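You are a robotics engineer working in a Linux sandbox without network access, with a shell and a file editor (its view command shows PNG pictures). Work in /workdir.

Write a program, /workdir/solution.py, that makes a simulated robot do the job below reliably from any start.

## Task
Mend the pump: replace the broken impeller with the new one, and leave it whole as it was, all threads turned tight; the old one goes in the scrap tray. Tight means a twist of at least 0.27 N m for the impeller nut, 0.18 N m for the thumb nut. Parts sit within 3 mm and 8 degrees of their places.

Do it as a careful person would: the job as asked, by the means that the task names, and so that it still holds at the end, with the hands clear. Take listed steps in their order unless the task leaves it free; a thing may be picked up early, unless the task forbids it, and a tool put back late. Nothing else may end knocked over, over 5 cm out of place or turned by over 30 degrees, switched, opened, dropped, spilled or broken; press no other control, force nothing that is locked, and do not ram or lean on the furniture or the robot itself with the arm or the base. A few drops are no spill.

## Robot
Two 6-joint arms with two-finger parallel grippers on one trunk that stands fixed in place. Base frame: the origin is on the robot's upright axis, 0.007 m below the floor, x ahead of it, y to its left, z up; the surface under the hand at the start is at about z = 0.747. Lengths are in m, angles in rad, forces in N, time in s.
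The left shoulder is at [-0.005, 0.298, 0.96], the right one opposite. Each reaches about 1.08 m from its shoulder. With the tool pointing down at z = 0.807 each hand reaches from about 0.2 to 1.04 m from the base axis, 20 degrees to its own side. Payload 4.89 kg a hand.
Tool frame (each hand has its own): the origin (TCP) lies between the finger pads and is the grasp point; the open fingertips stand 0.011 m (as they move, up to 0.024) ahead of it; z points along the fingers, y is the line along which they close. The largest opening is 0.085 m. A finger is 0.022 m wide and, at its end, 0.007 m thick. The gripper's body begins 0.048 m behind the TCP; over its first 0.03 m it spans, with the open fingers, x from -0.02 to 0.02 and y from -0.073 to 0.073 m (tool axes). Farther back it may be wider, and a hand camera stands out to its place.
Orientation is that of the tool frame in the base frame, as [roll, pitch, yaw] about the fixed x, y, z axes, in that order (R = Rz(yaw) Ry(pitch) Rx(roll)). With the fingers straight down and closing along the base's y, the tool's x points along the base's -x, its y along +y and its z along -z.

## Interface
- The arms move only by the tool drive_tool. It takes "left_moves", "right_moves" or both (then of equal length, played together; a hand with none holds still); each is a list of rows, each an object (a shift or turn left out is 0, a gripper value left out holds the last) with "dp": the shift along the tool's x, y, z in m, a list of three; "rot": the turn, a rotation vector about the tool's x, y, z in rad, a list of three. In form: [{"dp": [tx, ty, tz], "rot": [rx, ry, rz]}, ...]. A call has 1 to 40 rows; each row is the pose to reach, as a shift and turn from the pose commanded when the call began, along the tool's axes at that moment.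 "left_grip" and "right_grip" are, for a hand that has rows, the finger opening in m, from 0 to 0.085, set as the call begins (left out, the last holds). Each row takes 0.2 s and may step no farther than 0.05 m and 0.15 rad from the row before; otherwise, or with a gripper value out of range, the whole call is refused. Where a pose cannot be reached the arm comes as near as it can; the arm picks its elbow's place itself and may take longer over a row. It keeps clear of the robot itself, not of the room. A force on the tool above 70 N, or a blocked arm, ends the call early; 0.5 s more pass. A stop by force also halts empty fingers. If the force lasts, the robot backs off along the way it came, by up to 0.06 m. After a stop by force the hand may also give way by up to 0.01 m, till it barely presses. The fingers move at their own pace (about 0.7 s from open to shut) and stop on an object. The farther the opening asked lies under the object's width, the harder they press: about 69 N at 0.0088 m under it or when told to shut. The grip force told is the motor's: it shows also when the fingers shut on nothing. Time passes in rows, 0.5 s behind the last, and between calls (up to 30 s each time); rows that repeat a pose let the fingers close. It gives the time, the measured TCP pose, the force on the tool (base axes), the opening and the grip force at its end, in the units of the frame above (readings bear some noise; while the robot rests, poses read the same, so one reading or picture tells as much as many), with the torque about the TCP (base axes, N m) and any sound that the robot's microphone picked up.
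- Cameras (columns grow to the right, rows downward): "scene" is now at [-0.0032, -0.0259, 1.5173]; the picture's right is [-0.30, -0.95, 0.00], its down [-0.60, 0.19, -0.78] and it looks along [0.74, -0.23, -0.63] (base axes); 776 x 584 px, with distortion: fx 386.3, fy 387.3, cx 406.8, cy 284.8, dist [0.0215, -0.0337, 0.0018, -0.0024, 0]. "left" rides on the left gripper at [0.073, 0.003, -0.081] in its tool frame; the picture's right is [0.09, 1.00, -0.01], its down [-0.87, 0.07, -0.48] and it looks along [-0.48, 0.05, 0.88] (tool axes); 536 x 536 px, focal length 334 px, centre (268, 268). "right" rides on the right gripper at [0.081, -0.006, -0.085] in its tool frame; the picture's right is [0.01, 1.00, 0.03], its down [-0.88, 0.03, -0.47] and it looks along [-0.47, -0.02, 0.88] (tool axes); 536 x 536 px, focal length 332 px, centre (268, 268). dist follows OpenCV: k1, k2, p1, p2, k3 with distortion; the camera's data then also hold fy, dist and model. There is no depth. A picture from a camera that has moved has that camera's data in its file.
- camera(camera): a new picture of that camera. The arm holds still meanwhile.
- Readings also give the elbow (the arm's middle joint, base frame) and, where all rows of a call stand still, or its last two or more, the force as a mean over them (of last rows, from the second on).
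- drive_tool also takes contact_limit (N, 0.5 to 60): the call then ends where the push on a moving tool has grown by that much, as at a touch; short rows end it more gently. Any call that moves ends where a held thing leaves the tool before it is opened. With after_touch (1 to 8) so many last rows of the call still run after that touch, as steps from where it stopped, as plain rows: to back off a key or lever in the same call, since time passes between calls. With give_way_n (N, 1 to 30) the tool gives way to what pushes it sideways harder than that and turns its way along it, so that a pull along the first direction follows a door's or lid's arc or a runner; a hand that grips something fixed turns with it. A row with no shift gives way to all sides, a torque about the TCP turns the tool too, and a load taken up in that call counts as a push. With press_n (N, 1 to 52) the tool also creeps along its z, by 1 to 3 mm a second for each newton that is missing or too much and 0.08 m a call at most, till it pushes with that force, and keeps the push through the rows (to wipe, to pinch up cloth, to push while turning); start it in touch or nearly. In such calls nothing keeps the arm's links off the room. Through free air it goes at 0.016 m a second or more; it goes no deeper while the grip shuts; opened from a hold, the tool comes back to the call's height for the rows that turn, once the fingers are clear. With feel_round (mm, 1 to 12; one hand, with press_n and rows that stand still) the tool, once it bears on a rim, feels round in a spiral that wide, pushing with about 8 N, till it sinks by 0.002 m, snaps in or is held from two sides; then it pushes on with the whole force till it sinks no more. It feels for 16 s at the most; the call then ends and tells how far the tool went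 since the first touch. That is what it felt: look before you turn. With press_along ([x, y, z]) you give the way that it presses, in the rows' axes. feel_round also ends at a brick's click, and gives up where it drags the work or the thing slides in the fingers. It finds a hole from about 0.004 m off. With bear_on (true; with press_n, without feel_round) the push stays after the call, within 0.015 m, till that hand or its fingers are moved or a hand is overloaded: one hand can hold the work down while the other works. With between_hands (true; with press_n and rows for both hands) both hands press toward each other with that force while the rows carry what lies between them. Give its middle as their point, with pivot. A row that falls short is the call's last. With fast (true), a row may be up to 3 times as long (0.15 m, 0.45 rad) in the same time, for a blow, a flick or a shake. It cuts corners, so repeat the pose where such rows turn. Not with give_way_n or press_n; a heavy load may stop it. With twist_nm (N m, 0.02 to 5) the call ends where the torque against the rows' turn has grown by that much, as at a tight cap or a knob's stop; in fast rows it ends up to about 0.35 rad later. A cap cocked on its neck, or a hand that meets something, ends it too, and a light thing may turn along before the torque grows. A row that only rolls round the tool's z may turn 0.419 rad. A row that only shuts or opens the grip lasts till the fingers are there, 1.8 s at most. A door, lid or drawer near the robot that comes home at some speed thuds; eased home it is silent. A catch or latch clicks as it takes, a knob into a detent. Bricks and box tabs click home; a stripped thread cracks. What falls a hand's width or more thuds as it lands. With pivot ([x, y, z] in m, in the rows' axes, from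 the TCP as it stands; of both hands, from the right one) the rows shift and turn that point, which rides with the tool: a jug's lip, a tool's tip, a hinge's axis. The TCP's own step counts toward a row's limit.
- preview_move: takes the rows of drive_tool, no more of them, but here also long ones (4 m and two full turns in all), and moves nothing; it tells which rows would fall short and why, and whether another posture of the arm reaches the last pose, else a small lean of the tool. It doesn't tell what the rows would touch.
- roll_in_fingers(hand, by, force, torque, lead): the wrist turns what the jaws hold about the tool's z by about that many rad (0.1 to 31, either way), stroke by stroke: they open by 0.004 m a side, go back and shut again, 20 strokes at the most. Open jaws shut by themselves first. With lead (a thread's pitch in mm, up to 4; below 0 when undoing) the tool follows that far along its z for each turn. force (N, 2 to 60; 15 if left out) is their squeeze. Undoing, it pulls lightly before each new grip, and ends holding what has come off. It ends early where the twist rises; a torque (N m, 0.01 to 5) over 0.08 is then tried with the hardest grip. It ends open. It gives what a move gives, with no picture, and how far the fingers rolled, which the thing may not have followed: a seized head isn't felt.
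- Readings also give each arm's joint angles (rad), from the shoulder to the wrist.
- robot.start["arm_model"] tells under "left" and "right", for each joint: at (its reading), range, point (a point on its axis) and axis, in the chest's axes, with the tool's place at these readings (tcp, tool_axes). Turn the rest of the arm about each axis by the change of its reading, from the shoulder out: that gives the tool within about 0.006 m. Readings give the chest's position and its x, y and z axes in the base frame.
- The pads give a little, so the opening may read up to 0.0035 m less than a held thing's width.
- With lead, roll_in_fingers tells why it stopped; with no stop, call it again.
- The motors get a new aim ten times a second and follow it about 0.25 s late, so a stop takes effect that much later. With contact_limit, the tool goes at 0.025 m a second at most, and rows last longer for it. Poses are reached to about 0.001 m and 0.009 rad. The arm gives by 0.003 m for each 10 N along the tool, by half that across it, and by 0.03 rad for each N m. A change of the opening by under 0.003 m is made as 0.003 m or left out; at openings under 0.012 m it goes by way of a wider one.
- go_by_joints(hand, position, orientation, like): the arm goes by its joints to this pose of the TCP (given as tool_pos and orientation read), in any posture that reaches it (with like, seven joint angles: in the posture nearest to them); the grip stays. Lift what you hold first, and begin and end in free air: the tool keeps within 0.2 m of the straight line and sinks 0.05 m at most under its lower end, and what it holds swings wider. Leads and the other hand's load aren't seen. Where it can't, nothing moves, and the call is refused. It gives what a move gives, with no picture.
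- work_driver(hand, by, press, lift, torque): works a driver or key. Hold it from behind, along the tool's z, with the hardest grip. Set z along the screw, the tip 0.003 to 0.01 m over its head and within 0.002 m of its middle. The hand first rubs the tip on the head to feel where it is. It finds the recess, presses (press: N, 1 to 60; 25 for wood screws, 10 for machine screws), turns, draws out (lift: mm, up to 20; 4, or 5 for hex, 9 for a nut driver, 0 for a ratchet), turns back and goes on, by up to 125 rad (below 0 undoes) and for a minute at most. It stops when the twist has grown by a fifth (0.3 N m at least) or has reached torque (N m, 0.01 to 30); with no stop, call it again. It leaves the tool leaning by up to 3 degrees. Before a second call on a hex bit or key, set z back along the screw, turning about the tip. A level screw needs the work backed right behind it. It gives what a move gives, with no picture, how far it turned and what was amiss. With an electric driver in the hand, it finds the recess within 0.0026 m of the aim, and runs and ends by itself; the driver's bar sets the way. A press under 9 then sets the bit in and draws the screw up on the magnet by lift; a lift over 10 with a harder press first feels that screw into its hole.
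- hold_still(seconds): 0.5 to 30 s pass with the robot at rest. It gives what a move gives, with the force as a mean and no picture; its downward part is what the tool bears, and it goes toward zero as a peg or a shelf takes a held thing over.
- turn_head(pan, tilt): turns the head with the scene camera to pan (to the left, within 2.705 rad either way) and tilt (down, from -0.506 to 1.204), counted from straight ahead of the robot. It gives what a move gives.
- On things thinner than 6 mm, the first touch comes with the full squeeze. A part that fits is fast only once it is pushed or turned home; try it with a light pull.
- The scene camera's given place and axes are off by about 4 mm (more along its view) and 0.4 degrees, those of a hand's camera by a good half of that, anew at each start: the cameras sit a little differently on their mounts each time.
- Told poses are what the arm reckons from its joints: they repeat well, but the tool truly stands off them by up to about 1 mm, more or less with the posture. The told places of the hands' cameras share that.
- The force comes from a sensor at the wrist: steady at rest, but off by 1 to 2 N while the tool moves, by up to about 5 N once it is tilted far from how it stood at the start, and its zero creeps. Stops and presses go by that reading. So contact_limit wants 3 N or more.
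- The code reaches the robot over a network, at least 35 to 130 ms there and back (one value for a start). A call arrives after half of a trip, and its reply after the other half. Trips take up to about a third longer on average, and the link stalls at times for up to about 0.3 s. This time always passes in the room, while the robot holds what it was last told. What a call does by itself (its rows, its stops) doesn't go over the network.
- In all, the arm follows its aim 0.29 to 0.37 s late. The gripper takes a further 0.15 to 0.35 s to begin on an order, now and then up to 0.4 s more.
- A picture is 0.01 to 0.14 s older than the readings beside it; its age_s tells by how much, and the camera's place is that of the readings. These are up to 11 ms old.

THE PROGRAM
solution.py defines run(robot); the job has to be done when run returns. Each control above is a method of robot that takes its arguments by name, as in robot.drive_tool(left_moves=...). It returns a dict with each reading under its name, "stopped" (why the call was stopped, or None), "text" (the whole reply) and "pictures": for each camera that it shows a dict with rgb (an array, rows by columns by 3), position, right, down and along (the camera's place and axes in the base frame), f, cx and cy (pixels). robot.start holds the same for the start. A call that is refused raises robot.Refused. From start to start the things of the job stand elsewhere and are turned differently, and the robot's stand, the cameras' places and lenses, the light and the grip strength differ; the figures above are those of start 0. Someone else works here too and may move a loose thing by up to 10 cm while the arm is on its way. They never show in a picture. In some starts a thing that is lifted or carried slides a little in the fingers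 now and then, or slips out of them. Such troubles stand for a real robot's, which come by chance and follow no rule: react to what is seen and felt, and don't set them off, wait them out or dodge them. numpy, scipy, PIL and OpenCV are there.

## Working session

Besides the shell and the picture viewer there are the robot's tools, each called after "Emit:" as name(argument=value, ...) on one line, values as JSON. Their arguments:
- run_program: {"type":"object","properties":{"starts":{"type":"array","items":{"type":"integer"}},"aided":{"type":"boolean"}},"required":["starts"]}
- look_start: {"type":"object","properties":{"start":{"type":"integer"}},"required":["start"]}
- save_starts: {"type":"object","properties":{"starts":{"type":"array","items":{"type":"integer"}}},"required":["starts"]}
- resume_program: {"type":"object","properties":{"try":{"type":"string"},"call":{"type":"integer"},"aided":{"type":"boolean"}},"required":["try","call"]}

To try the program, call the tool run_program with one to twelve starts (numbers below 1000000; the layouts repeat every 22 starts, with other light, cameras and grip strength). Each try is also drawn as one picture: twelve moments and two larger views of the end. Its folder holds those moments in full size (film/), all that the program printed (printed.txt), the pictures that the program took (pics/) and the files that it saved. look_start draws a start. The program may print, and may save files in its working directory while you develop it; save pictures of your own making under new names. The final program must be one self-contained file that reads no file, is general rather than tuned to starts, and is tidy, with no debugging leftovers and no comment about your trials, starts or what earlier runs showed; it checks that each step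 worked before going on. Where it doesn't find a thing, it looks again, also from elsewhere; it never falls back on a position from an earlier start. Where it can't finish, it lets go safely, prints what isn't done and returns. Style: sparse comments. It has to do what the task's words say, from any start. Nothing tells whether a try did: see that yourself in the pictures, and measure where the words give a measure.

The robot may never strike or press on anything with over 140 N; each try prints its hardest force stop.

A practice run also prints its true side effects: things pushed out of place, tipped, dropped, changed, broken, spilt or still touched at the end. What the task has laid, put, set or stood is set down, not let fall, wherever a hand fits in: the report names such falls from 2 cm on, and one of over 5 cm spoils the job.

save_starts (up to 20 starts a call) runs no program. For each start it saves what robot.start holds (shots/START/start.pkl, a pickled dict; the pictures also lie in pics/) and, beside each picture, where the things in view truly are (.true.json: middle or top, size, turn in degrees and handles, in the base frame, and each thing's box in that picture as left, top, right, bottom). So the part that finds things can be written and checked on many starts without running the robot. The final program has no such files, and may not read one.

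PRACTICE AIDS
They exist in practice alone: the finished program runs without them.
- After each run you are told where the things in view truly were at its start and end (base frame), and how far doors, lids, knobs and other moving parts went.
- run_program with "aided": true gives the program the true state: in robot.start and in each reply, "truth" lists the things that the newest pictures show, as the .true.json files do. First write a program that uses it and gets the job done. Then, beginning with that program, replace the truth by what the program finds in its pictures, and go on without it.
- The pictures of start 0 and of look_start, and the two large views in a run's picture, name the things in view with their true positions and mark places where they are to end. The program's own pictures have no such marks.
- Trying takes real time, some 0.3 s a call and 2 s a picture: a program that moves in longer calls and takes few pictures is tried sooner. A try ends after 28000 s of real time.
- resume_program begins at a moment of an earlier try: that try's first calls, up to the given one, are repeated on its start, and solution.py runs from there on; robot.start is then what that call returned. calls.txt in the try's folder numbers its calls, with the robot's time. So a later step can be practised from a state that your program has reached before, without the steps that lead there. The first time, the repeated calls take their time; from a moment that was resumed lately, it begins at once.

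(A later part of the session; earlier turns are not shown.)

```bash
cd /workdir && wc -l src/* && cat src/f_job.py
```

```text
   62 src/a_head.py
  102 src/b_shapes.py
  238 src/c_vision.py
  140 src/d_parts.py
  187 src/e_hand.py
  850 src/f_job.py
   57 src/z_dev.py
 1636 total


PUMP_TOP = 0.1654
HOVER = 0.06
FAR_SIDE = 0.07
LEANS = np.arange(-8, 5) * 0.125
PROBES = sorted(grid(1.6 * MM, 0.8 * MM).reshape(-1, 3), key=lambda offset: norm(offset * [1, 1.5, 0]))[:17]
# Upright cylinders (x, y, radius, height in the pump's frame) round its body, ears, outlet and plug.
HOUSING = [(0, 0, 0.06, 0.111), (0, 0.063, 0.015, 0.111), (0, -0.063, 0.015, 0.111), (0.065, 0, 0.022, 0.11),
           (-0.038, 0.063, 0.022, 0.058)]


def beyond(places, cylinders):
    """How far each place lies beside each upright cylinder (x, y, radius, ...)."""
    return norm(places[..., None, :2] - cylinders[:, :2]) - cylinders[:, 2]


class Part:
    def __init__(self, kind, y, z, mounted=True):
        self.kind, self.seat, self.mounted = kind, np.array([0, y, z]) * MM, mounted
        self.peg = np.array([0, y, 148.3 if y else 159]) * MM
        self.pose = None
        self.dropped = False


class Bench:
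    """What is known of the table and the things on it, and the ways to look at them."""

    def __init__(self, robot):
        self.robot = robot
        readings = dict(robot.start)
        self.hands = [Hand(robot, side, readings) for side in ('left', 'right')]
        self.head = readings['head pan, tilt']
        self.table = 0.745
        self.hand = self.pump = self.rim = None
        self.misses = []
        self.thumbs = [Part(THUMB, y, 138.3) for y in (STUD, -STUD)]
        self.cover, self.nut, self.washer = Part(COVER, 0, 112), Part(BRASS, 0, 147.4), Part(WASHER, 0, 144.3)
        self.old, self.new = Part(OLD, 0, 122.3), Part(NEW, 0, 122.3, mounted=False)
        self.parts = self.thumbs + [self.cover, self.nut, self.washer, self.old, self.new]

    @property
    def tray(self):
        return at(self.rim.mean(0), self.table)

    def pump_shape(self, without=None):
        shape = BODY
        for part in self.parts[:3] if self.cover.mounted and without is not self.cover else self.parts:
            if part.mounted and part is not without:
                shape = shape.plus(part.kind.shape, part.seat)
        return shape

    def loose(self, without=None):
        return [part for part in self.parts if part.pose and not part.mounted and part is not without]

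    def obstacles(self, without=None):
        """Upright cylinders (x, y, radius, foot, top) round the known things."""
        things = [[*self.pump.world([x, y, 0])[:2], r, self.table, self.pump.world(h * UP)[2]] for x, y, r, h in HOUSING]
        things += list(self.pump_shape(without).bounds(self.pump))
        things += [row for part in self.loose(without) for row in part.kind.shape.bounds(part.pose)]
        for side in zip(self.rim, np.roll(self.rim, 1, 0)):
            things += [[x, y, 0.006, z, z + 0.024] for x, y, z in np.linspace(*side, 18)]
        return np.array(things)

    def room(self, hand, tool, things, gap=None):
        """How far a hand keeps from the table and these things; with a gap, its pads count too."""
        balls = hand.balls(tool)
        height = (balls[:, 2] - balls[:, 3]).min() - self.table
        if gap is not None:
            pads = list(product((-0.007, 0, 0.007), (-gap / 2 - 0.004, gap / 2 + 0.004), (-0.004, -0.014)))
            balls = np.r_[balls, np.c_[tool.world(pads + tip_length(gap) * UP), np.zeros(len(pads))]]
        beside, above = beyond(balls, things), balls[:, None, 2] - things[:, 4]
        apart = np.hypot(np.maximum(beside, 0), np.maximum(above, 0)) + np.minimum(np.maximum(beside, above), 0)
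        return min((apart.min(1) - balls[:, 3]).min(), height)

    def missed(self, tool):
        """How often a grip like this one has failed."""
        return sum(norm(miss.pos - tool.pos) < 0.02 and abs(miss.rot[:, 1] @ tool.rot[:, 1]) > 0.8
                   and miss.rot[:, 2] @ tool.rot[:, 2] > 0.95 for miss in self.misses)

    def hardship(self, hand, tool, things, gap=None):
        """A cost for want of reach or room, for failed grips, and for leaning over the far side of the table."""
        over = tool.world([0, 0, -0.3])[0] - max(tool.pos[0], self.pump.pos[0] + FAR_SIDE)
        return (hand.awkwardness(tool) + 15 * max(over, 0) + (gap is not None) * self.missed(tool)
                + (40 if gap is None else 300) * max(0.008 - self.room(hand, tool, things, gap), 0))

    def posture(self, hand, places, part=None, leans=np.arange(7) * 0.1):
        """The turn of the tool, as upright as may be, with reach and room at these places."""
        def cost(turn):
            return abs(turn[1]) + sum(self.hardship(hand, Pose(place, facing(*turn)), things) for place in places)

        things = self.obstacles(part)
        return facing(*min(product(np.arange(-10, 11) * 0.2, leans), key=cost))

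    def travel(self, hand, pos, rot, grip=None):
        for other in self.hands:
            if other is not hand:
                other.park()
        start = hand.aim
        if norm((pos - start.pos)[:2]) > 0.02 or norm(rotvec(start.rot.T @ rot)) > 0.3:
            lean = max(norm(rot[:2, 2]), norm(start.rot[:2, 2]))
            near = norm(np.linspace(start.pos, pos, 30)[:, :2] - self.pump.pos[:2]).min() < 0.185 + 0.3 * lean
            hang = max(hand.held.pos[2], 0.024) if hand.load else 0.024
            height = self.table + (PUMP_TOP * self.pump.scale if near else 0.055) + hang + 0.014 + 0.04 * lean
            height = max([height] + [end[2] for end in (start.pos, pos) if end[0] > self.pump.pos[0] + FAR_SIDE])
            if start.pos[2] < height - 2 * MM:
                hand.go(hand.within_reach(at(start.pos, height), start.rot))
            if pos[2] < height - 2 * MM:
                hand.go(hand.within_reach(at(pos, height), rot), rot, grip=grip)
        hand.go(pos, rot, grip=grip)

    def look_at(self, hand, point, distance=HOVER, part=None, grip=None):
        rot, things = self.posture(hand, [point + distance / 2 * UP], part), self.obstacles()
        pos = hand.within_reach(point + distance * rot[:, 2] / rot[2, 2], rot)
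        while self.room(hand, Pose(pos, rot), things, grip or hand.gap) < 0.016:
            pos = hand.within_reach(pos + 0.01 * UP, rot)
        self.travel(hand, pos, rot, grip)
        return hand.view()

    def look_twice(self, hand, point, distance, part):
        """Two pictures of a point, a hand's width apart."""
        first = self.look_at(hand, point, distance, part, 0.085 if distance > HOVER else part.kind.grip + 0.03)
        things, rot = self.obstacles(), hand.aim.rot
        places = [hand.within_reach(hand.aim.pos + side * rot[:, 1] + rise * UP, rot)
                  for rise in (0.02, 0.06) for side in (-0.05, 0.05)] + [hand.aim.pos + 0.05 * UP]
        hand.go(max(places, key=lambda place: min(0.015, *(self.room(hand, Pose(on_way, rot), things, hand.gap)
                                                           for on_way in np.linspace(hand.aim.pos, place, 5)))))
        views = [first, hand.view()]
        for view in views:
            view.blockers = [(self.pump_shape(part).plus(MOTOR, np.zeros(3)), self.pump)]
        return views

    def scene_views(self, as_is=True):
        """Pictures from the head: as it is, then with the arms out of the way and the head turned."""
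        for pan in [None] * as_is + [0, -0.3, 0.3]:
            if pan is not None:
                for hand in self.hands:
                    hand.park()
                self.robot.turn_head(pan=self.head[0] + pan, tilt=self.head[1])
            view = View(self.robot.camera(camera='scene')['pictures']['scene'])
            keep(view)  #DBG
            yield view

    def free_spot(self, part, hand, taker=None):
        """A bare place on the table near the pump, for a hand to put a part and a taker to fetch it."""
        radius, taker = part.kind.shape.radius, taker or hand
        for view in self.scene_views():
            plan = Plan(view, self.table)
            _, patches = cv2.connectedComponents(cv2.erode(plan.bare.astype(np.uint8), None))
            away = norm(plan.cells - self.pump.pos)
            table = patches == np.bincount(patches[away < 0.25], minlength=2)[1:].argmax() + 1
            table = cv2.morphologyEx(table.astype(np.uint8), cv2.MORPH_CLOSE, np.ones((5, 5)))
            rim = cv2.distanceTransform(table, cv2.DIST_L2, 3) * plan.step - radius
            near = (rim > 0.012) & (away > radius + 0.15) & (away < 0.45)
            cells, things = plan.cells[near], self.obstacles(part)
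            space = beyond(cells, things).min(1) - radius
            good = ((space > 0.02) & (hand.strain(cells + 0.22 * UP) < -0.01)
                    & (cells[:, 0] > hand.shoulder[0] + 0.38) & (cells[:, 0] < self.pump.pos[0]))
            cost = (norm(cells - self.pump.pos + [0.21, 0, 0]) + 10 * np.maximum(0.05 - space, 0)
                    + 30 * np.maximum(0.025 - rim[near], 0) + 30 * np.maximum(taker.strain(cells + 0.22 * UP) + 0.02, 0))
            if taker is hand:
                cost += 1.5 * np.maximum((cells[:, 1] - self.pump.pos[1]) * -np.sign(hand.shoulder[1]), 0)
            if good.any():
                return cells[good][cost[good].argmin()]
        raise Trouble('there is no free place on the table')

    def height_on_seat(self, views, part):
        """How far above its seat a part shows on the pump, or None if it is not there."""
        shape, seat = part.kind.shape, self.pump.carrying(Pose(part.seat))
        for view in views:
            view.blockers = [(self.pump_shape(part), self.pump)]
        trials = [seat.moved([0, 0, rise, 0, 0, 0]) for rise in np.arange(-2, 11 if part.kind.pitch else 4.1, 0.5) * MM]
        scores = [sum(support(view, shape, trial) for view in views) for trial in trials]
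        best = trials[np.argmax(scores)]
        clear = np.mean([quality(view, shape, best) for view in views])
        colour = np.mean([colour_match(view, part.kind, best) for view in views])
        bare_hub = part.kind is WASHER and max(scores) < 0.2 + sum(support(view, HUB, seat) for view in views)
        if bare_hub or abs(ear_turn(views, shape, [best] * len(views))) > 0.1:
            clear = 0
        note('seat', part.kind.name, 'rise', (best.pos - seat.pos)[2] / MM, 'q', clear, 'col', colour, sum(support(view, shape, best) - support(view, HUB, seat) for view in views))  #DBG
        for view in views:
            view.blockers = []
        return (best.pos - seat.pos)[2] if clear > 0.42 and colour > 0.3 else None

    def inspect_pump(self, point, roll=np.pi / 2, height=HOVER, grip=None):
        """Hover over a point of the pump and fix its pose from two opposite sides; ends at the given roll."""
        hand = self.hand
        for attempt in range(4):
            rolls = np.clip(roll - np.copysign(np.pi, roll), -ROLL_LIMIT, ROLL_LIMIT), roll
            pos = self.pump.world(point) + height * UP
            self.travel(hand, pos, facing(hand.roll_at(pos, facing(0)) - np.clip(rolls[0], -0.5, 0.5)), grip)
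            views = []
            for turn in rolls:
                hand.roll_to(turn)
                views.append(hand.view())
            shapes, before = [self.pump_shape()], self.pump
            if self.cover.dropped and hand.load is not self.cover:
                shapes.append(shapes[0].plus(LID, self.cover.seat))
            pose, clear = max((fit_pump(views, shape, before) for shape in shapes), key=lambda fit: fit[1])
            note('pump', pose.pos / MM, np.degrees(pose.yaw), 'moved', (pose.pos - before.pos) / MM, 'q', clear)  #DBG
            if clear > 0.5:
                self.pump = pose
                if norm(pose.world(point) - before.world(point)) < 0.008:
                    return views
            else:
                self.seek_pump(0.09 + 0.05 * attempt)
        raise Trouble('the pump does not show clearly')

    def seek_pump(self, distance):
        shape = self.pump_shape()
        view = self.look_at(self.hand, self.pump.world([0, 0, PUMP_TOP]), distance)
        pose = search(view, shape, self.pump, 0.12)
        pose = track(view, shape, pose, 4 * MM)[0]
        pose, clear = track(view, shape, pose.turned(pump_turn([view], shape, [pose])), 2 * MM, [0])
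        note('seek', pose.pos / MM, clear)  #DBG
        if clear > 0.38:
            self.pump = pose

    def standing_fit(self, views, part, place):
        shape = part.kind.shape
        pose = Pose(at(place, self.table), spin(part.pose.yaw if part.pose else 0), self.pump.scale)
        pose = search(views[0], shape, pose, 0.008 + 0.3 * part.kind.blob)
        pose, _ = track(views[0], shape, pose, 2 * MM, HALF_TURN if part.kind is COVER else None)
        return fit_pose(views, shape, [pose, search(views[1], shape, pose, 4 * MM)], FREEDOMS[[0, 1, 2, 5]])

    def spots_on_pump(self, views, kind):
        """Where the middle of a part that fell on the pump may be, by its outline and then by its colour."""
        above, across = self.pump.carrying(Pose(0.16 * UP)), grid(0.07, 1.5 * MM).reshape(-1, 3)
        shifts = across[norm(across) > 0.033 - kind.shape.radius] - np.arange(0.01, 0.05, 0.005)[:, None, None] * UP
        scores = [sum(supports(view, kind.shape, above, level, 80) for view in views) for level in shifts]
        yield above.world(kind.shape.middle) + shifts.reshape(-1, 3)[np.argmax(scores)]
        for _, place in Plan(views[0], self.table + 0.135).spots(kind):
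            ray = (place - views[0].pos) / (place - views[0].pos)[2]
            line = place + np.linspace(-0.03, 0.04, 29)[:, None] * ray
            like = kind.likeness(views[1].tint(line[:, None] + 0.7 * kind.blob * ring(12))[..., :3]).mean(1) ** 4
            if norm((place - self.pump.pos)[:2]) < 0.09 and like.max() > 0.03:
                yield like @ line / like.sum()

    def taken(self, point, part):
        """Whether a point lies within the motor or some other part."""
        bodies = [(other.kind.shape, self.pump.carrying(Pose(other.seat)) if other.mounted else other.pose)
                  for other in self.parts if other is not part] + [(MOTOR, self.pump)]
        return any(shape.contains(pose.local(point), MM) for shape, pose in bodies if pose)

    def spot_part(self, views, part, near):
        """The best sighting of a loose part, or None."""
        kind, shape, things = part.kind, part.kind.shape, self.obstacles(part)

        def evidence(fit):
            pose, clear = fit
            foot, count = shape.foot(pose), sum(len(view.edges(shape, pose)[0]) for view in views)
            under = things[beyond(foot, things) < 0.005, 4].max(initial=self.table)
            needed = 0.72 - 2 * shape.radius + 0.08 * (foot[0] > self.pump.pos[0] + FAR_SIDE)
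            sound = (clear > needed and count > 80 and self.table - 0.012 < foot[2] < under + 0.012
                     and np.mean([colour_match(view, kind, pose) for view in views]) > 0.3
                     and (kind is not WASHER or all(abs(unit(pose.local(view.pos))[2]) > 0.4 for view in views))
< truncated lines 265-537 >
...n), end

    def close_in(self, hand, part, rot):
        goal, width = part.kind.grasp(part.pose, rot)
        near = goal + at(-0.05 * rot[:, 2], 0.05)
        tight = self.room(hand, Pose(goal, rot), self.obstacles(part), width + 0.012) < 0.006
        self.travel(hand, hand.within_reach(near + 0.08 * tight * UP, rot), rot, width + 0.012)
        if tight and (hand.go(near, step=0.005, contact_limit=8)
                      or hand.go(goal - 0.03 * rot[:, 2], step=0.005, contact_limit=8)):
            self.misses.append(Pose(goal, rot))
            raise Trouble(f'the way to the {part.kind.name} is blocked')

    def move_into_open(self, hand, part, taker):
        """Put a part on a free place, turned as far toward upright as the hand can."""
        pose, (cost, rot, end) = part.pose, self.way_to_take(hand, part, LEANS)
        if part.kind is WASHER and pose.tilt == 0 and cost > 0.3 and pose.pos[2] < self.table + 0.01:
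            return self.drag_clear(hand, part)
        self.close_in(hand, part, rot)
        self.pick(hand, part, [rot])
        place = self.free_spot(part, hand, taker)
        self.set_down(hand, place, self.posture(hand, [place + 0.025 * UP], part, [end]))
        part.dropped = pose.tilt > 0

    def drag_clear(self, hand, part):
        """Slide a flat part away from what it lies against, nipped by the corners of the fingers."""
        def cost(way):
            rot = facing(heading(-way), 0.45)
            goal, width = part.kind.grasp(part.pose, rot)
            space = min(beyond(part.pose.pos + way, things).min(), 0.06)
            return (self.hardship(hand, Pose(goal, rot), things, width + 0.009)
                    + hand.awkwardness(Pose(goal + way, rot)) - 30 * space)

        things = self.obstacles(part)
        way = min(0.06 * ring(24), key=cost)
        self.close_in(hand, part, facing(heading(-way), 0.45))
        self.clasp(hand, part, part.pose, hand.aim.rot)
        hand.work(hand.within_reach(hand.aim.pos + way + MM * UP, hand.aim.rot))
        part.pose = part.pose.moved([*way, 0, 0, 0])
        self.withdraw(hand)

    def crossed_grips(self, part):
        return [facing(part.pose.yaw)] if part.kind is COVER else [facing(-np.pi / 4), facing(np.pi / 4)]

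    def lay_ready(self, part, taker):
        """Bring a loose part within a hand's reach; true if it stands upright in the open, as all but scrap has to."""
        for _ in range(8):
            hand, things = self.find(part, taker), self.obstacles(part)
            tools = [Pose(part.kind.grasp(part.pose, rot)[0], rot) for rot in self.crossed_grips(part)]
            in_open = not part.dropped and all(self.room(hand, tool, things, part.kind.grip + 0.012) > 0.006
                                               and hand.strain(tool.pos) < 0 and self.missed(tool) < 2 for tool in tools)
            if hand is taker and (in_open or part is self.old):
                return in_open
            self.move_into_open(hand, part, taker)
        raise Trouble(f'the {part.kind.name} cannot be stood within reach')

    def tug(self):
        """Pull lightly on what the fingers hold; true if it stays."""
        hand = self.hand
        level = hand.pose.pos[2]
        hand.work(at(hand.aim.pos, level + 2.6 * MM))
        fast = hand.pose.pos[2] < level + 1.2 * MM
        if fast:
            hand.work(at(hand.aim.pos, level))
        return fast

    def seat_level(self, part):
        """The tool's height when it grips a part on its seat."""
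        return self.pump.world(part.seat + (part.kind.shape.top - part.kind.depth) * UP)[2] + tip_length(part.kind.grip)

    def regrip(self, part, roll):
        hand, width = self.hand, part.kind.grip * self.pump.scale
        pos = at((hand.pose.pos + hand.aim.pos) / 2, max(hand.pose.pos[2], self.seat_level(part)))
        hand.release(width + 0.008)
        if norm(hand.aim.rot[:2, 2]) > 0.008:
            hand.go(pos, facing(hand.aim.yaw))
        hand.roll_to(roll, pos)
        hand.grip(width - 0.007)
        if not hand.holding:
            raise Trouble(f'the fingers lost the {part.kind.name}')

    def stroke(self, part, roll, **options):
        hand = self.hand
        turn = roll - hand.roll
        return hand.work(at(hand.aim.pos, hand.pose.pos[2] - part.kind.pitch * turn / (2 * np.pi)), turn, **options)

    @contextmanager
    def steadied(self):
        """Meanwhile the other hand holds the pump by the ear on its side."""
        helper, (pos, rot, _) = self.ear_grip(self.hand, self.pump)
        aside = helper.within_reach(pos + at(-0.11 * rot[:, 2], 0.06), rot)
        try:
            helper.go(aside, rot, grip=0.04)
            helper.go(pos - 0.024 * rot[:, 2], step=0.02)
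            helper.go(pos, rot, step=0.004, contact_limit=5)
            helper.grip(0)
            if not helper.holding:
                raise Trouble('the other hand missed the pump')
            yield
        finally:
            helper.release(0.04)
            helper.go(aside, rot, step=0.02)

    def undo(self, part, pose):
        """Unscrew the gripped nut; gives its pose once it is free."""
        hand = self.hand
        level = hand.pose.pos[2]
        with self.steadied():
            for _ in range(3):
                hand.grip(0)
                self.stroke(part, 0.0, pace=0.25)
                if abs(hand.twist) < 0.1:
                    break
                self.regrip(part, ROLL_LIMIT)
        for _ in range(14):
            self.stroke(part, -ROLL_LIMIT)
            foot = pose.pos[2] + hand.pose.pos[2] - level
            if foot > self.pump.world(part.seat)[2] + 3 * part.kind.pitch and not self.tug():
                return pose._replace(pos=at(hand.pose.pos, pose.pos[2] + hand.pose.pos[2] - level))
            self.regrip(part, ROLL_LIMIT)
        raise Trouble(f'the {part.kind.name} does not come off')

    def grip_roll(self, part):
        if part.kind is COVER:
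            return self.hand.roll_at(self.pump.pos, facing(self.pump.yaw))
        return ROLL_LIMIT if part.kind.pitch else 1.0

    def check_seat(self, part):
        try:
            views = self.inspect_pump(at(part.seat, 0.155), self.grip_roll(part), grip=part.kind.grip + 0.02)
        except Trouble:
            if part.mounted:
                raise
            return None
        rise = self.height_on_seat(views, part)
        if rise is not None:
            part.mounted, part.dropped = True, False
        return rise

    def take_off(self, part):
        """Lift a part off the pump; false if it is no longer on it."""
        hand = self.hand
        rise = self.check_seat(part) if part.mounted or part.dropped else None
        if not part.mounted:
            return False
        pose = self.pump.carrying(Pose(part.seat + max(rise or 0, 0) * UP * bool(part.kind.pitch)))
        self.clasp(hand, part, pose, facing(hand.aim.yaw))
        if part.kind.pitch:
            pose = self.undo(part, pose)
        self.take_up(hand, part, pose)
        if hand.go(hand.aim.pos + (self.pump.world(part.peg)[2] + 0.006 - pose.pos[2]) * UP, step=0.004, contact_limit=10):
            hand.load, part.mounted = None, True
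            raise Trouble(f'the {part.kind.name} is stuck')
        hand.go(hand.aim.pos + 0.012 * UP)
        if abs(hand.roll) > 1.5:
            hand.roll_to(0)
        return True

    def remove(self, part):
        if self.take_off(part):
            self.set_down(self.hand, self.free_spot(part, self.hand))
        else:
            self.lay_ready(part, self.hand)

    def scrap(self, part):
        hand, rot = self.hand, facing(0)
        taker = self.best_hand([self.tray + 0.06 * UP])
        if self.take_off(part) and hand.strain(self.tray + 0.2 * UP) > 0:
            self.set_down(hand, self.free_spot(part, hand, taker))
        if not hand.load:
            hand = taker
            in_open = self.lay_ready(part, hand)
            rot = self.posture(hand, [part.pose.pos + 0.04 * UP, self.tray + 0.04 * UP, self.tray + 0.11 * UP], part)
            taking = rot if in_open else self.way_to_take(hand, part, [])[1]
            self.close_in(hand, part, taking)
            self.pick(hand, part, [taking])
        for _ in range(3):
            beside = 0.05 * rot[:, 1] * np.sign(hand.shoulder[1] - self.tray[1])
            self.travel(hand, hand.within_reach(self.tray + 0.16 * UP - rot @ hand.held.pos + beside, rot), rot)
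            rim = tray_seen(hand.view(), self.table)
            note('tray', self.tray / MM, rim is not None and rim.mean(0) / MM)  #DBG
            if rim is None:
                self.find_tray()
            else:
                self.rim, before = rim, self.tray
                if norm(self.tray - before) < 0.04:
                    break
        if hand.strain(self.tray + 0.04 * UP, rot) > 0.02:
            raise Trouble('the scrap tray is out of reach')
        self.set_down(hand, at(self.tray, self.table + 0.004), rot)
        view = self.look_at(hand, self.tray, 0.15, part, 0.085)
        rim = tray_seen(view, self.table)
        pose, clear = track(view, part.kind.shape, part.pose, 0.01)
        note('tray after', rim is not None and rim.mean(0) / MM, pose.pos / MM, clear)  #DBG
        shows = max(clear, colour_match(view, part.kind, pose)) > 0.45
        if rim is None or not shows or norm((pose.pos - rim.mean(0))[:2]) > 0.03:
            raise Trouble('the broken impeller is not in the scrap tray')

    def put_on(self, part):
        """Slide the held part onto its shaft or studs, or start it on its thread."""
        hand, kind = self.hand, part.kind
        roll = -ROLL_LIMIT if kind.pitch else self.grip_roll(part)
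        views = self.inspect_pump(at(part.seat, 0.159), roll, hand.held.pos[2] + 0.024)
        seen = self.in_fingers(hand, views[1]) or self.in_fingers(hand, views[0])
        if seen is None or norm(seen.pos - hand.held.pos) > 1.9 * MM:
            raise Trouble(f'the {kind.name} has slid in the fingers')
        turn = wrap(self.pump.yaw - hand.aim.carrying(seen).yaw, np.pi) if kind is COVER else 0
        rot = facing(hand.aim.yaw + turn)
        held = (hand.held.pos + seen.pos) / 2
        mouth = self.pump.world(at(part.seat, 0.1483) if kind is COVER else part.peg) - rot @ held
        needed = 2 * MM if kind.pitch else 0.008
        for offset in PROBES @ rot.T:
            hand.go(mouth + offset + 0.004 * UP, rot, step=0.008)
            hand.settle(mouth + offset + 0.004 * UP, rot)
            hand.lower(0.015)
            depth = mouth[2] - hand.pose.pos[2]
            note('sunk', depth / MM, offset / MM)  #DBG
            if depth > needed and (self.start_thread(part) if kind.pitch else self.push_home(part, rot)):
                hand.load, part.mounted = None, True
                return
            if kind.pitch:
                needed = min(needed, depth + 2.8 * MM)
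            if depth > needed:
                hand.go(at(hand.aim.pos, mouth[2] + 0.004), step=0.004)
        raise Trouble(f'the {kind.name} does not go on')

    def push_home(self, part, rot):
        hand = self.hand
        level = (self.pump.world(part.seat) - rot @ hand.held.pos)[2]
        hand.go(at(hand.aim.pos, level + 0.003), rot, step=0.003, contact_limit=8)
        hand.go(hand.aim.pos - 0.01 * UP, step=MM, contact_limit=5)
        note('seated', (hand.pose.pos[2] - level) / MM)  #DBG
        return hand.pose.pos[2] < level + 0.005

    def start_thread(self, part):
        hand = self.hand
        self.stroke(part, ROLL_LIMIT, press_n=4)
        hand.aim = hand.aim.moved([0, 0, -1.6 * MM, 0, 0, 0])
        return self.tug()

    def nip_up(self, part):
        """Turn a seated nut on in small steps; gives the twist that it bore."""
        hand, twists = self.hand, [0.0]
        if hand.roll > ROLL_LIMIT - 1:
            self.regrip(part, hand.roll - np.pi / 2)
        hand.grip(0)
        while len(twists) < 17 and min(twists[-2:]) < 1.6 * part.kind.torque:
            hand.work(hand.aim.pos, 0.06)
            twists.append(hand.twist)
            if len(twists) > 5 and max(twists) < 0.09:
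                break
        note('twists', twists, hand.idle)  #DBG
        return sorted(twists)[-2]

    def tighten(self, part):
        with self.steadied():
            for _ in range(16):
                self.regrip(part, -ROLL_LIMIT)
                note('left', (self.hand.pose.pos[2] - self.seat_level(part)) / MM)  #DBG
                if self.stroke(part, ROLL_LIMIT, pace=0.18, twist_nm=0.13) and self.nip_up(part) > 1.2 * part.kind.torque:
                    return self.withdraw(self.hand)
        raise Trouble(f'the {part.kind.name} does not get tight')

    def mount(self, part):
        hand, kind = self.hand, part.kind
        rise = self.check_seat(part) if part.mounted or part.dropped else None
        if rise is None:
            part.mounted, part.dropped = False, part.mounted or part.dropped
            self.lay_ready(part, hand)
            self.pick(hand, part, self.crossed_grips(part))
            self.put_on(part)
        elif kind.pitch:
            self.clasp(hand, part, self.pump.carrying(Pose(part.seat + rise * UP)), facing(hand.aim.yaw))
        if kind.pitch:
            self.tighten(part)
        else:
            self.withdraw(hand)
        rise = self.check_seat(part)
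        if rise is None or rise > 2 * MM:
            raise Trouble(f'the {kind.name} is not on its seat')

    def withdraw(self, hand):
        if hand.holding:
            hand.release(hand.gap + 0.012)
        if not hand.parked and hand.aim.pos[2] < self.table + 0.2:
            hand.go(hand.aim.pos + 0.03 * UP, step=0.012)

    def let_go(self):
        """Set down whatever is held and lift the fingers clear."""
        for hand in self.hands:
            try:
                if hand.load:
                    hand.load.dropped = True
                    hand.go(hand.aim.pos + 0.02 * UP, step=0.005)
                    self.set_down(hand, self.free_spot(hand.load, hand))
                else:
                    self.withdraw(hand)
            except (Trouble, self.robot.Refused) as trouble:
                print(f'While letting go: {trouble}.')

    def persist(self, step, arguments):
        for _ in range(7):
            try:
                step(*arguments)
                return True
            except (Trouble, self.robot.Refused) as trouble:
                print(f'Hitch: {trouble}.')
                note('HITCH', str(trouble))  #DBG
                self.let_go()
        return False


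def run(robot):
    job = Job(robot)
    job = restore(job)  #DBG
    steps = job.steps()
    steps = steps[getattr(job, 'done', 0):]  #DBG
    while steps and job.persist(*steps[0][1:]):
        steps.pop(0)
        if checkpoint(job, steps): return  #DBG
    for hand in job.hands:
        job.persist(hand.park, ())
    print('Not done: ' + '; '.join(step[0] for step in steps) + '.' if steps else 'The pump is mended.')
```

```bash
cd /workdir && sed -n 262,540p src/f_job.py
```

```text
        fits = [self.standing_fit(views, part, place) for place in spots[:4] + [near]]
        if part.dropped or not any(fit[1] > 0.88 - 3 * shape.radius and evidence(fit) for fit in fits):
            middles = spots[:2]
            if part.dropped:
                middles += [place for place in self.spots_on_pump(views, kind) if not self.taken(place, part)][:3]
            if part.pose:
                middles.append(part.pose.world(shape.middle))
            fits += [fit for middle in middles for fit in tumbled(views, shape, self.pump, middle)]
        pose, _ = best = max(fits, key=evidence)
        _LAST['fits'] = [(f, evidence(f)) for f in fits]  #DBG
        note('  cand', kind.name, [(round(np.degrees(f[0].tilt)), round(100 * f[1]), round(evidence(f))) for f in sorted(fits, key=evidence)[::-1][:5]], shape.foot(pose) / MM, pose.rot[:, 2])  #DBG
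        if not evidence(best):
            return None
        if pose.tilt < 0.2 or kind is WASHER and pose.tilt > np.pi / 2:
            rot = spin(pose.yaw) if np.sin(pose.tilt) < 0.2 else pose.rot @ facing(0)
            pose = Pose(pose.world(shape.middle) - pose.scale * rot @ shape.middle, rot, pose.scale)
        lift, ray = shape.foot(pose)[2] - self.table, pose.pos - views[0].pos
        return pose._replace(pos=pose.pos - lift * ray / ray[2]) if lift < 0.014 else pose

    def places_to_look(self, part):
        if part.pose:
            if not part.dropped:
                yield at(part.pose.pos, self.table + part.kind.shape.top), HOVER
            yield at(part.pose.pos, self.table), 0.22
        if part.dropped:
            yield self.pump.world(PUMP_TOP * UP), HOVER + 0.02
        for view in self.scene_views(as_is=False):
            for _, place in Plan(view, self.table + part.kind.shape.top / 2).spots(part.kind, 4):
                in_reach = min(hand.strain(place) for hand in self.hands) < 0.12
                if in_reach and norm((place - self.pump.pos)[:2]) < 0.6 and not self.taken(place, part):
                    yield place, 0.16 if place[0] < self.pump.pos[0] else 0.31
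        for offset in 0.15 * ring(6):
            yield self.pump.pos + offset, 0.31

    def best_hand(self, places):
        return min(self.hands, key=lambda hand: (max(0, *(hand.strain(place) for place in places)), hand is not self.hand))

    def find(self, part, hand=None):
        """Find a loose part and end with a hand hovering near it; gives that hand."""
        for point, distance in self.places_to_look(part):
            for _ in range(4):
                eye = hand if hand and hand.strain(point) < 0.03 else self.best_hand([point + 0.03 * UP])
                pose = self.spot_part(self.look_twice(eye, point, distance, part), part, point)
                if pose is None:
                    break
                part.pose = pose
                top = at(part.kind.shape.foot(pose), part.kind.shape.bounds(pose)[:, 4].max())
                if distance == HOVER and norm((top - point)[:2]) < 0.015:
                    part.dropped = pose.tilt > 0 or pose.pos[2] > self.table + 0.01
                    return eye
                point, distance = top, HOVER
        raise Trouble(f'the {part.kind.name} is nowhere to be seen')

    def find_tray(self):
        for view in self.scene_views():
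            rim = tray_seen(view, self.table)
            if rim is not None:
                self.rim = rim
                return
        raise Trouble('the scrap tray is nowhere to be seen')


class Job(Bench):
    def __init__(self, robot):
        super().__init__(robot)
        self.home, self.drawn = None, np.zeros(6)

    def steps(self):
        steps = [('find the pump', self.survey, ())]
        steps += [(f'take off the {part.kind.name}', self.remove, (part,)) for part in self.parts[:5]]
        steps.append(('put the broken impeller in the scrap tray', self.scrap, (self.old,)))
        steps += [(f'fit the {part.kind.name}', self.mount, (part,))
                  for part in (self.new, self.washer, self.nut, self.cover, *self.thumbs)]
        return steps + [('leave the pump where it stood', self.put_back, ())]

    def touch(self, point, doubt):
        """The height of the surface at a point, felt with the fingertips."""
        hand = self.hand
        rot = self.posture(hand, [point + 0.04 * UP])
        tips = tip_length(0.024) * rot[:, 2] - 0.011 * norm(rot[:2, 2]) * UP
        self.travel(hand, point - tips + doubt * UP, rot, 0.024)
        hand.grip(0.024)
        if not hand.lower(2 * doubt, 1.6 * MM):
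            raise Trouble('the fingertips met no surface')
        height = (hand.pose.pos + tips)[2]
        hand.go(hand.aim.pos + 0.02 * UP)
        note('touch', height / MM)  #DBG
        return height

    def ear_grip(self, hand, pump):
        """The other hand, and the pose in which it holds the pump by the ear on its side."""
        helper = next(other for other in self.hands if other is not hand)
        out = pump.rot[:, 1] * np.sign(pump.rot[1, 1] * helper.shoulder[1])
        rot = facing(heading(-out), 1.13)
        return helper, Pose(pump.pos + pump.scale * at(0.0615 * out, 0.106) - tip_length(0.024) * rot[:, 2], rot)

    def pump_strain(self, hand, pump):
        helper, hold = self.ear_grip(hand, pump)
        return max(helper.strain(hold.pos, hold.rot) - 0.012,
                   *(hand.strain(pump.world(part.seat) + 0.07 * UP) for part in self.thumbs))

    def survey(self):
        for hand in self.hands:
            hand.park()
        self.pump = next((pose for view in self.scene_views() for pose in pumps_seen(view, self.table)), None)
        if self.pump is None:
            raise Trouble('the pump is nowhere to be seen')
        self.find_tray()
        hand = self.hand = min(self.hands, key=lambda hand: self.pump_strain(hand, self.pump))
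        self.table = self.touch(self.free_spot(self.new, hand), 0.028)
        for _ in range(4):
            seen = pumps_seen(self.look_at(hand, at(self.pump.pos, self.table + PUMP_TOP), 0.08, grip=0.06), self.table)
            if not seen:
                raise Trouble('the pump is not where it was seen')
            self.pump = track(hand.view(), self.pump_shape(), seen[0], 0.008, [0])[0]
            top = self.touch(self.pump.world([0, 0, PUMP_TOP]), 0.018)
            self.pump = self.pump._replace(scale=(top - self.table) / PUMP_TOP)
            note('scale', self.pump.scale, 'strain', self.pump_strain(hand, self.pump))  #DBG
            if self.pump_strain(hand, self.pump) < 0.008:
                return self.calibrate()
            self.draw_pump_near()
        raise Trouble('the pump stays out of reach')

    def calibrate(self):
        hand, shape, views = self.hand, self.pump_shape(), []
        self.travel(hand, self.pump.world([0, 0, PUMP_TOP]) + 0.05 * UP, facing(0), 0.085)
        for roll in np.array([3, 1, -1, -3]) * np.pi / 4:
            hand.roll_to(roll)
            views.append(hand.view())
        fix, pose = calibrate(views, shape, self.pump)
        clear = np.mean([quality(view, shape, pose) for view in views])
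        note('fix', fix / MM, pose.pos / MM, np.degrees(pose.yaw), 'q', clear)  #DBG
        if clear < 0.5:
            raise Trouble('the pump does not show clearly')
        if abs(pump_turn(views, shape, [pose] * 4)) > np.pi / 2:
            pose = pose.turned(np.pi)
        hand.fix, self.pump, self.home = fix, pose, pose.moved(-self.drawn)

    def draw_pump_near(self):
        def cost(move):
            crowding = max(0.19 - norm((self.pump.moved(move).pos - self.tray)[:2]), 0)
            return norm(move[:3]) + 0.05 * bool(move[5]) + 5 * crowding

        moves = [np.r_[shift, 0, 0, turn] for shift in grid(0.25, 0.01).reshape(-1, 3)
                 for turn in (0, -wrap(self.pump.yaw, np.pi)) if abs(shift[1]) <= -0.5 * shift[0]]
        moves = [move for move in moves if self.pump_strain(self.hand, self.pump.moved(move)) < -0.01]
        if not moves:
            raise Trouble('the pump is out of reach')
        move = min(moves, key=cost)
        self.drawn = self.drawn + self.carry_pump(move[:3], move[5])

    def carry_pump(self, shift, turn=0.0):
        """Lift the closed pump by its neck just clear of the table, and shift and turn it; gives the move made."""
        hand, neck = self.hand, self.pump.world([0, 0, PUMP_TOP])
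        rot = self.posture(hand, [neck + 0.04 * UP, neck + shift + 0.04 * UP])
        self.travel(hand, neck - 0.05 * rot[:, 2], rot, COVER.grip + 0.02)
        self.pump = track(hand.view(), self.pump_shape(), self.pump, 0.01, [0])[0]
        self.clasp(hand, self.cover, self.pump.carrying(Pose(self.cover.seat)), rot)
        hand.grip(0)
        start, level = hand.aim, hand.pose.pos[2]
        for rise in np.arange(6, 19, 2) * MM:
            hand.work(start.pos + rise * UP, step=2 * MM)
            if hand.pose.pos[2] > level + 1.5 * MM:
                break
        if hand.holding:
            shares = np.linspace(0, 1, 25)[1:, None]
            hand.drive(hand.aim.pos + shares * shift, shares * turn * rot[2], contact_limit=25)
        if hand.holding:
            hand.work(at(hand.aim.pos, start.pos[2]), step=1.5 * MM)
        move = np.r_[at(hand.aim.pos - start.pos, 0), 0, 0, wrap(hand.aim.yaw - start.yaw)]
        self.pump = self.pump.moved(move)
        hand.release(COVER.grip + 0.016)
        hand.go(hand.aim.pos - 0.04 * hand.aim.rot[:, 2])
        return move

    def put_back(self):
        for _ in range(5):
            shift, turn = self.home.pos - self.pump.pos, wrap(self.home.yaw - self.pump.yaw)
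            if abs(turn) > 0.08:
                self.carry_pump(0 * shift, turn)
            elif norm(shift) > 0.005:
                self.carry_pump(shift)
            else:
                return
            self.seek_pump(0.07)
        raise Trouble('the pump does not come back to its place')

    def clasp(self, hand, part, pose, rot):
        """Close in on a part along the tool's axis and shut the fingers on it."""
        kind, ahead = part.kind, rot[:, 2]
        goal, width = kind.grasp(pose, rot)
        tips = goal[2] + tip_length(width) * ahead[2] - 0.011 * norm(ahead[:2])
        start = goal + ahead * (kind.shape.bounds(pose)[:, 4].max() + 0.006 - tips) / ahead[2]
        if norm(rotvec(hand.aim.rot.T @ rot)) > 0.3 and norm(ahead[:2]) + norm(hand.aim.rot[:2, 2]) > 0.01:
            self.travel(hand, start + 0.02 * UP, rot)
        hand.go(start, rot, step=0.012, grip=width + (0.009 if kind is WASHER else 0.012))
        hand.settle(start, rot)
        if kind is WASHER and not part.mounted:
            hand.go(goal + 0.003 * ahead, rot, step=1.2 * MM, contact_limit=3)
        else:
            hand.go(goal, rot, step=0.003, contact_limit=5)
        landed, slanting = hand.pose.pos[2] > goal[2] + 0.6 * kind.depth, abs(rot[:, 1] @ pose.rot[:, 2]) > 0.15
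        if not landed:
            hand.grip(0 if slanting else width - 0.007)
        if not hand.holding or abs(hand.gap - width) > 0.005 and not slanting:
            self.misses.append(Pose(goal, rot))
            raise Trouble(f"the fingers {'did not get down to' if landed else 'missed'} the {kind.name}")

    def take_up(self, hand, part, pose):
        held = hand.pose.relative(pose)
        hand.load, hand.held = part, held._replace(pos=held.pos * [1, 0, 1])
        part.mounted, part.pose = False, None

    def in_fingers(self, hand, view):
        """Where the held part shows in the tool frame, if it shows clearly."""
        kind, view.blockers = hand.load.kind, []
        pose, clear = track(view, kind.shape, view.tool.carrying(hand.held), 6 * MM,
                            np.radians(np.arange(-9, 10, 1.5)) if kind is COVER else None)
        seen = view.tool.relative(pose)
        note('held', kind.name, hand.held.pos / MM, 'seen', (seen.pos - hand.held.pos) / MM, np.degrees(rotvec(seen.rot @ hand.held.rot.T)[2]), 'q', clear)  #DBG
        return seen if clear > 0.4 else None

    def pick(self, hand, part, rots):
        """Pick a part off the table; a first grip across the last one centres it."""
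        pose = part.pose
        for count, rot in enumerate(rots):
            if count:
                hand.release(part.kind.grip * pose.scale + 0.009)
                hand.go(hand.aim.pos + 0.004 * UP)
                hand.roll_to(hand.roll_at(hand.aim.pos, rot))
            self.clasp(hand, part, pose, rot)
            across = hand.pose.rot[:, 1]
            pose = part.pose = pose._replace(pos=pose.pos - hand.pose.local(pose.pos)[1] * at(across, 0))
        self.take_up(hand, part, pose)
        hand.go(hand.aim.pos + at(-0.05 * rot[:, 2], 0.02), step=0.006)
        if part.kind is COVER:
            hand.held = self.in_fingers(hand, hand.view()) or hand.held

    def set_down(self, hand, place, rot=None):
        part = hand.load
        if rot is None:
            rot = facing(self.pump.yaw if part.kind is COVER else 0)
        pos = place - part.kind.shape.foot(Pose(np.zeros(3), rot).carrying(hand.held))
        pos[2] = max(pos[2], place[2] - tip_length(hand.gap) * rot[2, 2] + 0.011 * norm(rot[:2, 2]))
        self.travel(hand, pos + 0.03 * UP, rot)
        hand.go(pos + 0.011 * UP, rot, step=0.01)
        if not hand.lower(0.024, 1.5 * MM):
            raise Trouble(f'the {part.kind.name} met nothing to stand on')
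        part.pose = hand.pose.carrying(hand.held)
        hand.release(hand.gap + 0.014)
        hand.go(hand.aim.pos + 0.04 * UP, step=0.015)

    def way_to_take(self, hand, part, end_leans):
        """The cost and the turn of the tool for taking a part as it lies, and the lean that then rights it best."""
        pose, things = part.pose, self.obstacles(part)
        axis, ways = pose.rot[:, 2], []
        leans = [0] if part.kind is WASHER and pose.tilt == 0 else LEANS
        for yaw, lean in product(wrap(heading(axis) + np.arange(24) * np.pi / 12), leans):
            rot = facing(yaw, lean)
            goal, width = part.kind.grasp(pose, rot)
            cost = self.hardship(hand, Pose(goal, rot), things, width + 0.012) + 0.3 * lean ** 2
            square = abs(rot[:, 1] @ axis) < 0.15
            ways.append((cost + pose.tilt + (0.3 * lean ** 2 if square else 0.5), yaw, lean, lean))
            ways += [(cost + 0.3 * end ** 2 + Pose(goal, facing(yaw, end) @ rot.T @ pose.rot).tilt, yaw, lean, end)
                     for end in end_leans if square]
        cost, yaw, lean, end = min(ways)
        note('way', cost, yaw, lean, end)  #DBG
        return cost, facing(yaw, lean), end

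    def close_in(self, hand, part, rot):
        goal, width = part.kind.grasp(part.pose, rot)
        near = goal + at(-0.05 * rot[:, 2], 0.05)
        tight = self.room(hand, Pose(goal, rot), self.obstacles(part), width + 0.012) < 0.006
        self.travel(hand, hand.within_reach(near + 0.08 * tight * UP, rot), rot, width + 0.012)
        if tight and (hand.go(near, step=0.005, contact_limit=8)
                      or hand.go(goal - 0.03 * rot[:, 2], step=0.005, contact_limit=8)):
            self.misses.append(Pose(goal, rot))
            raise Trouble(f'the way to the {part.kind.name} is blocked')
```

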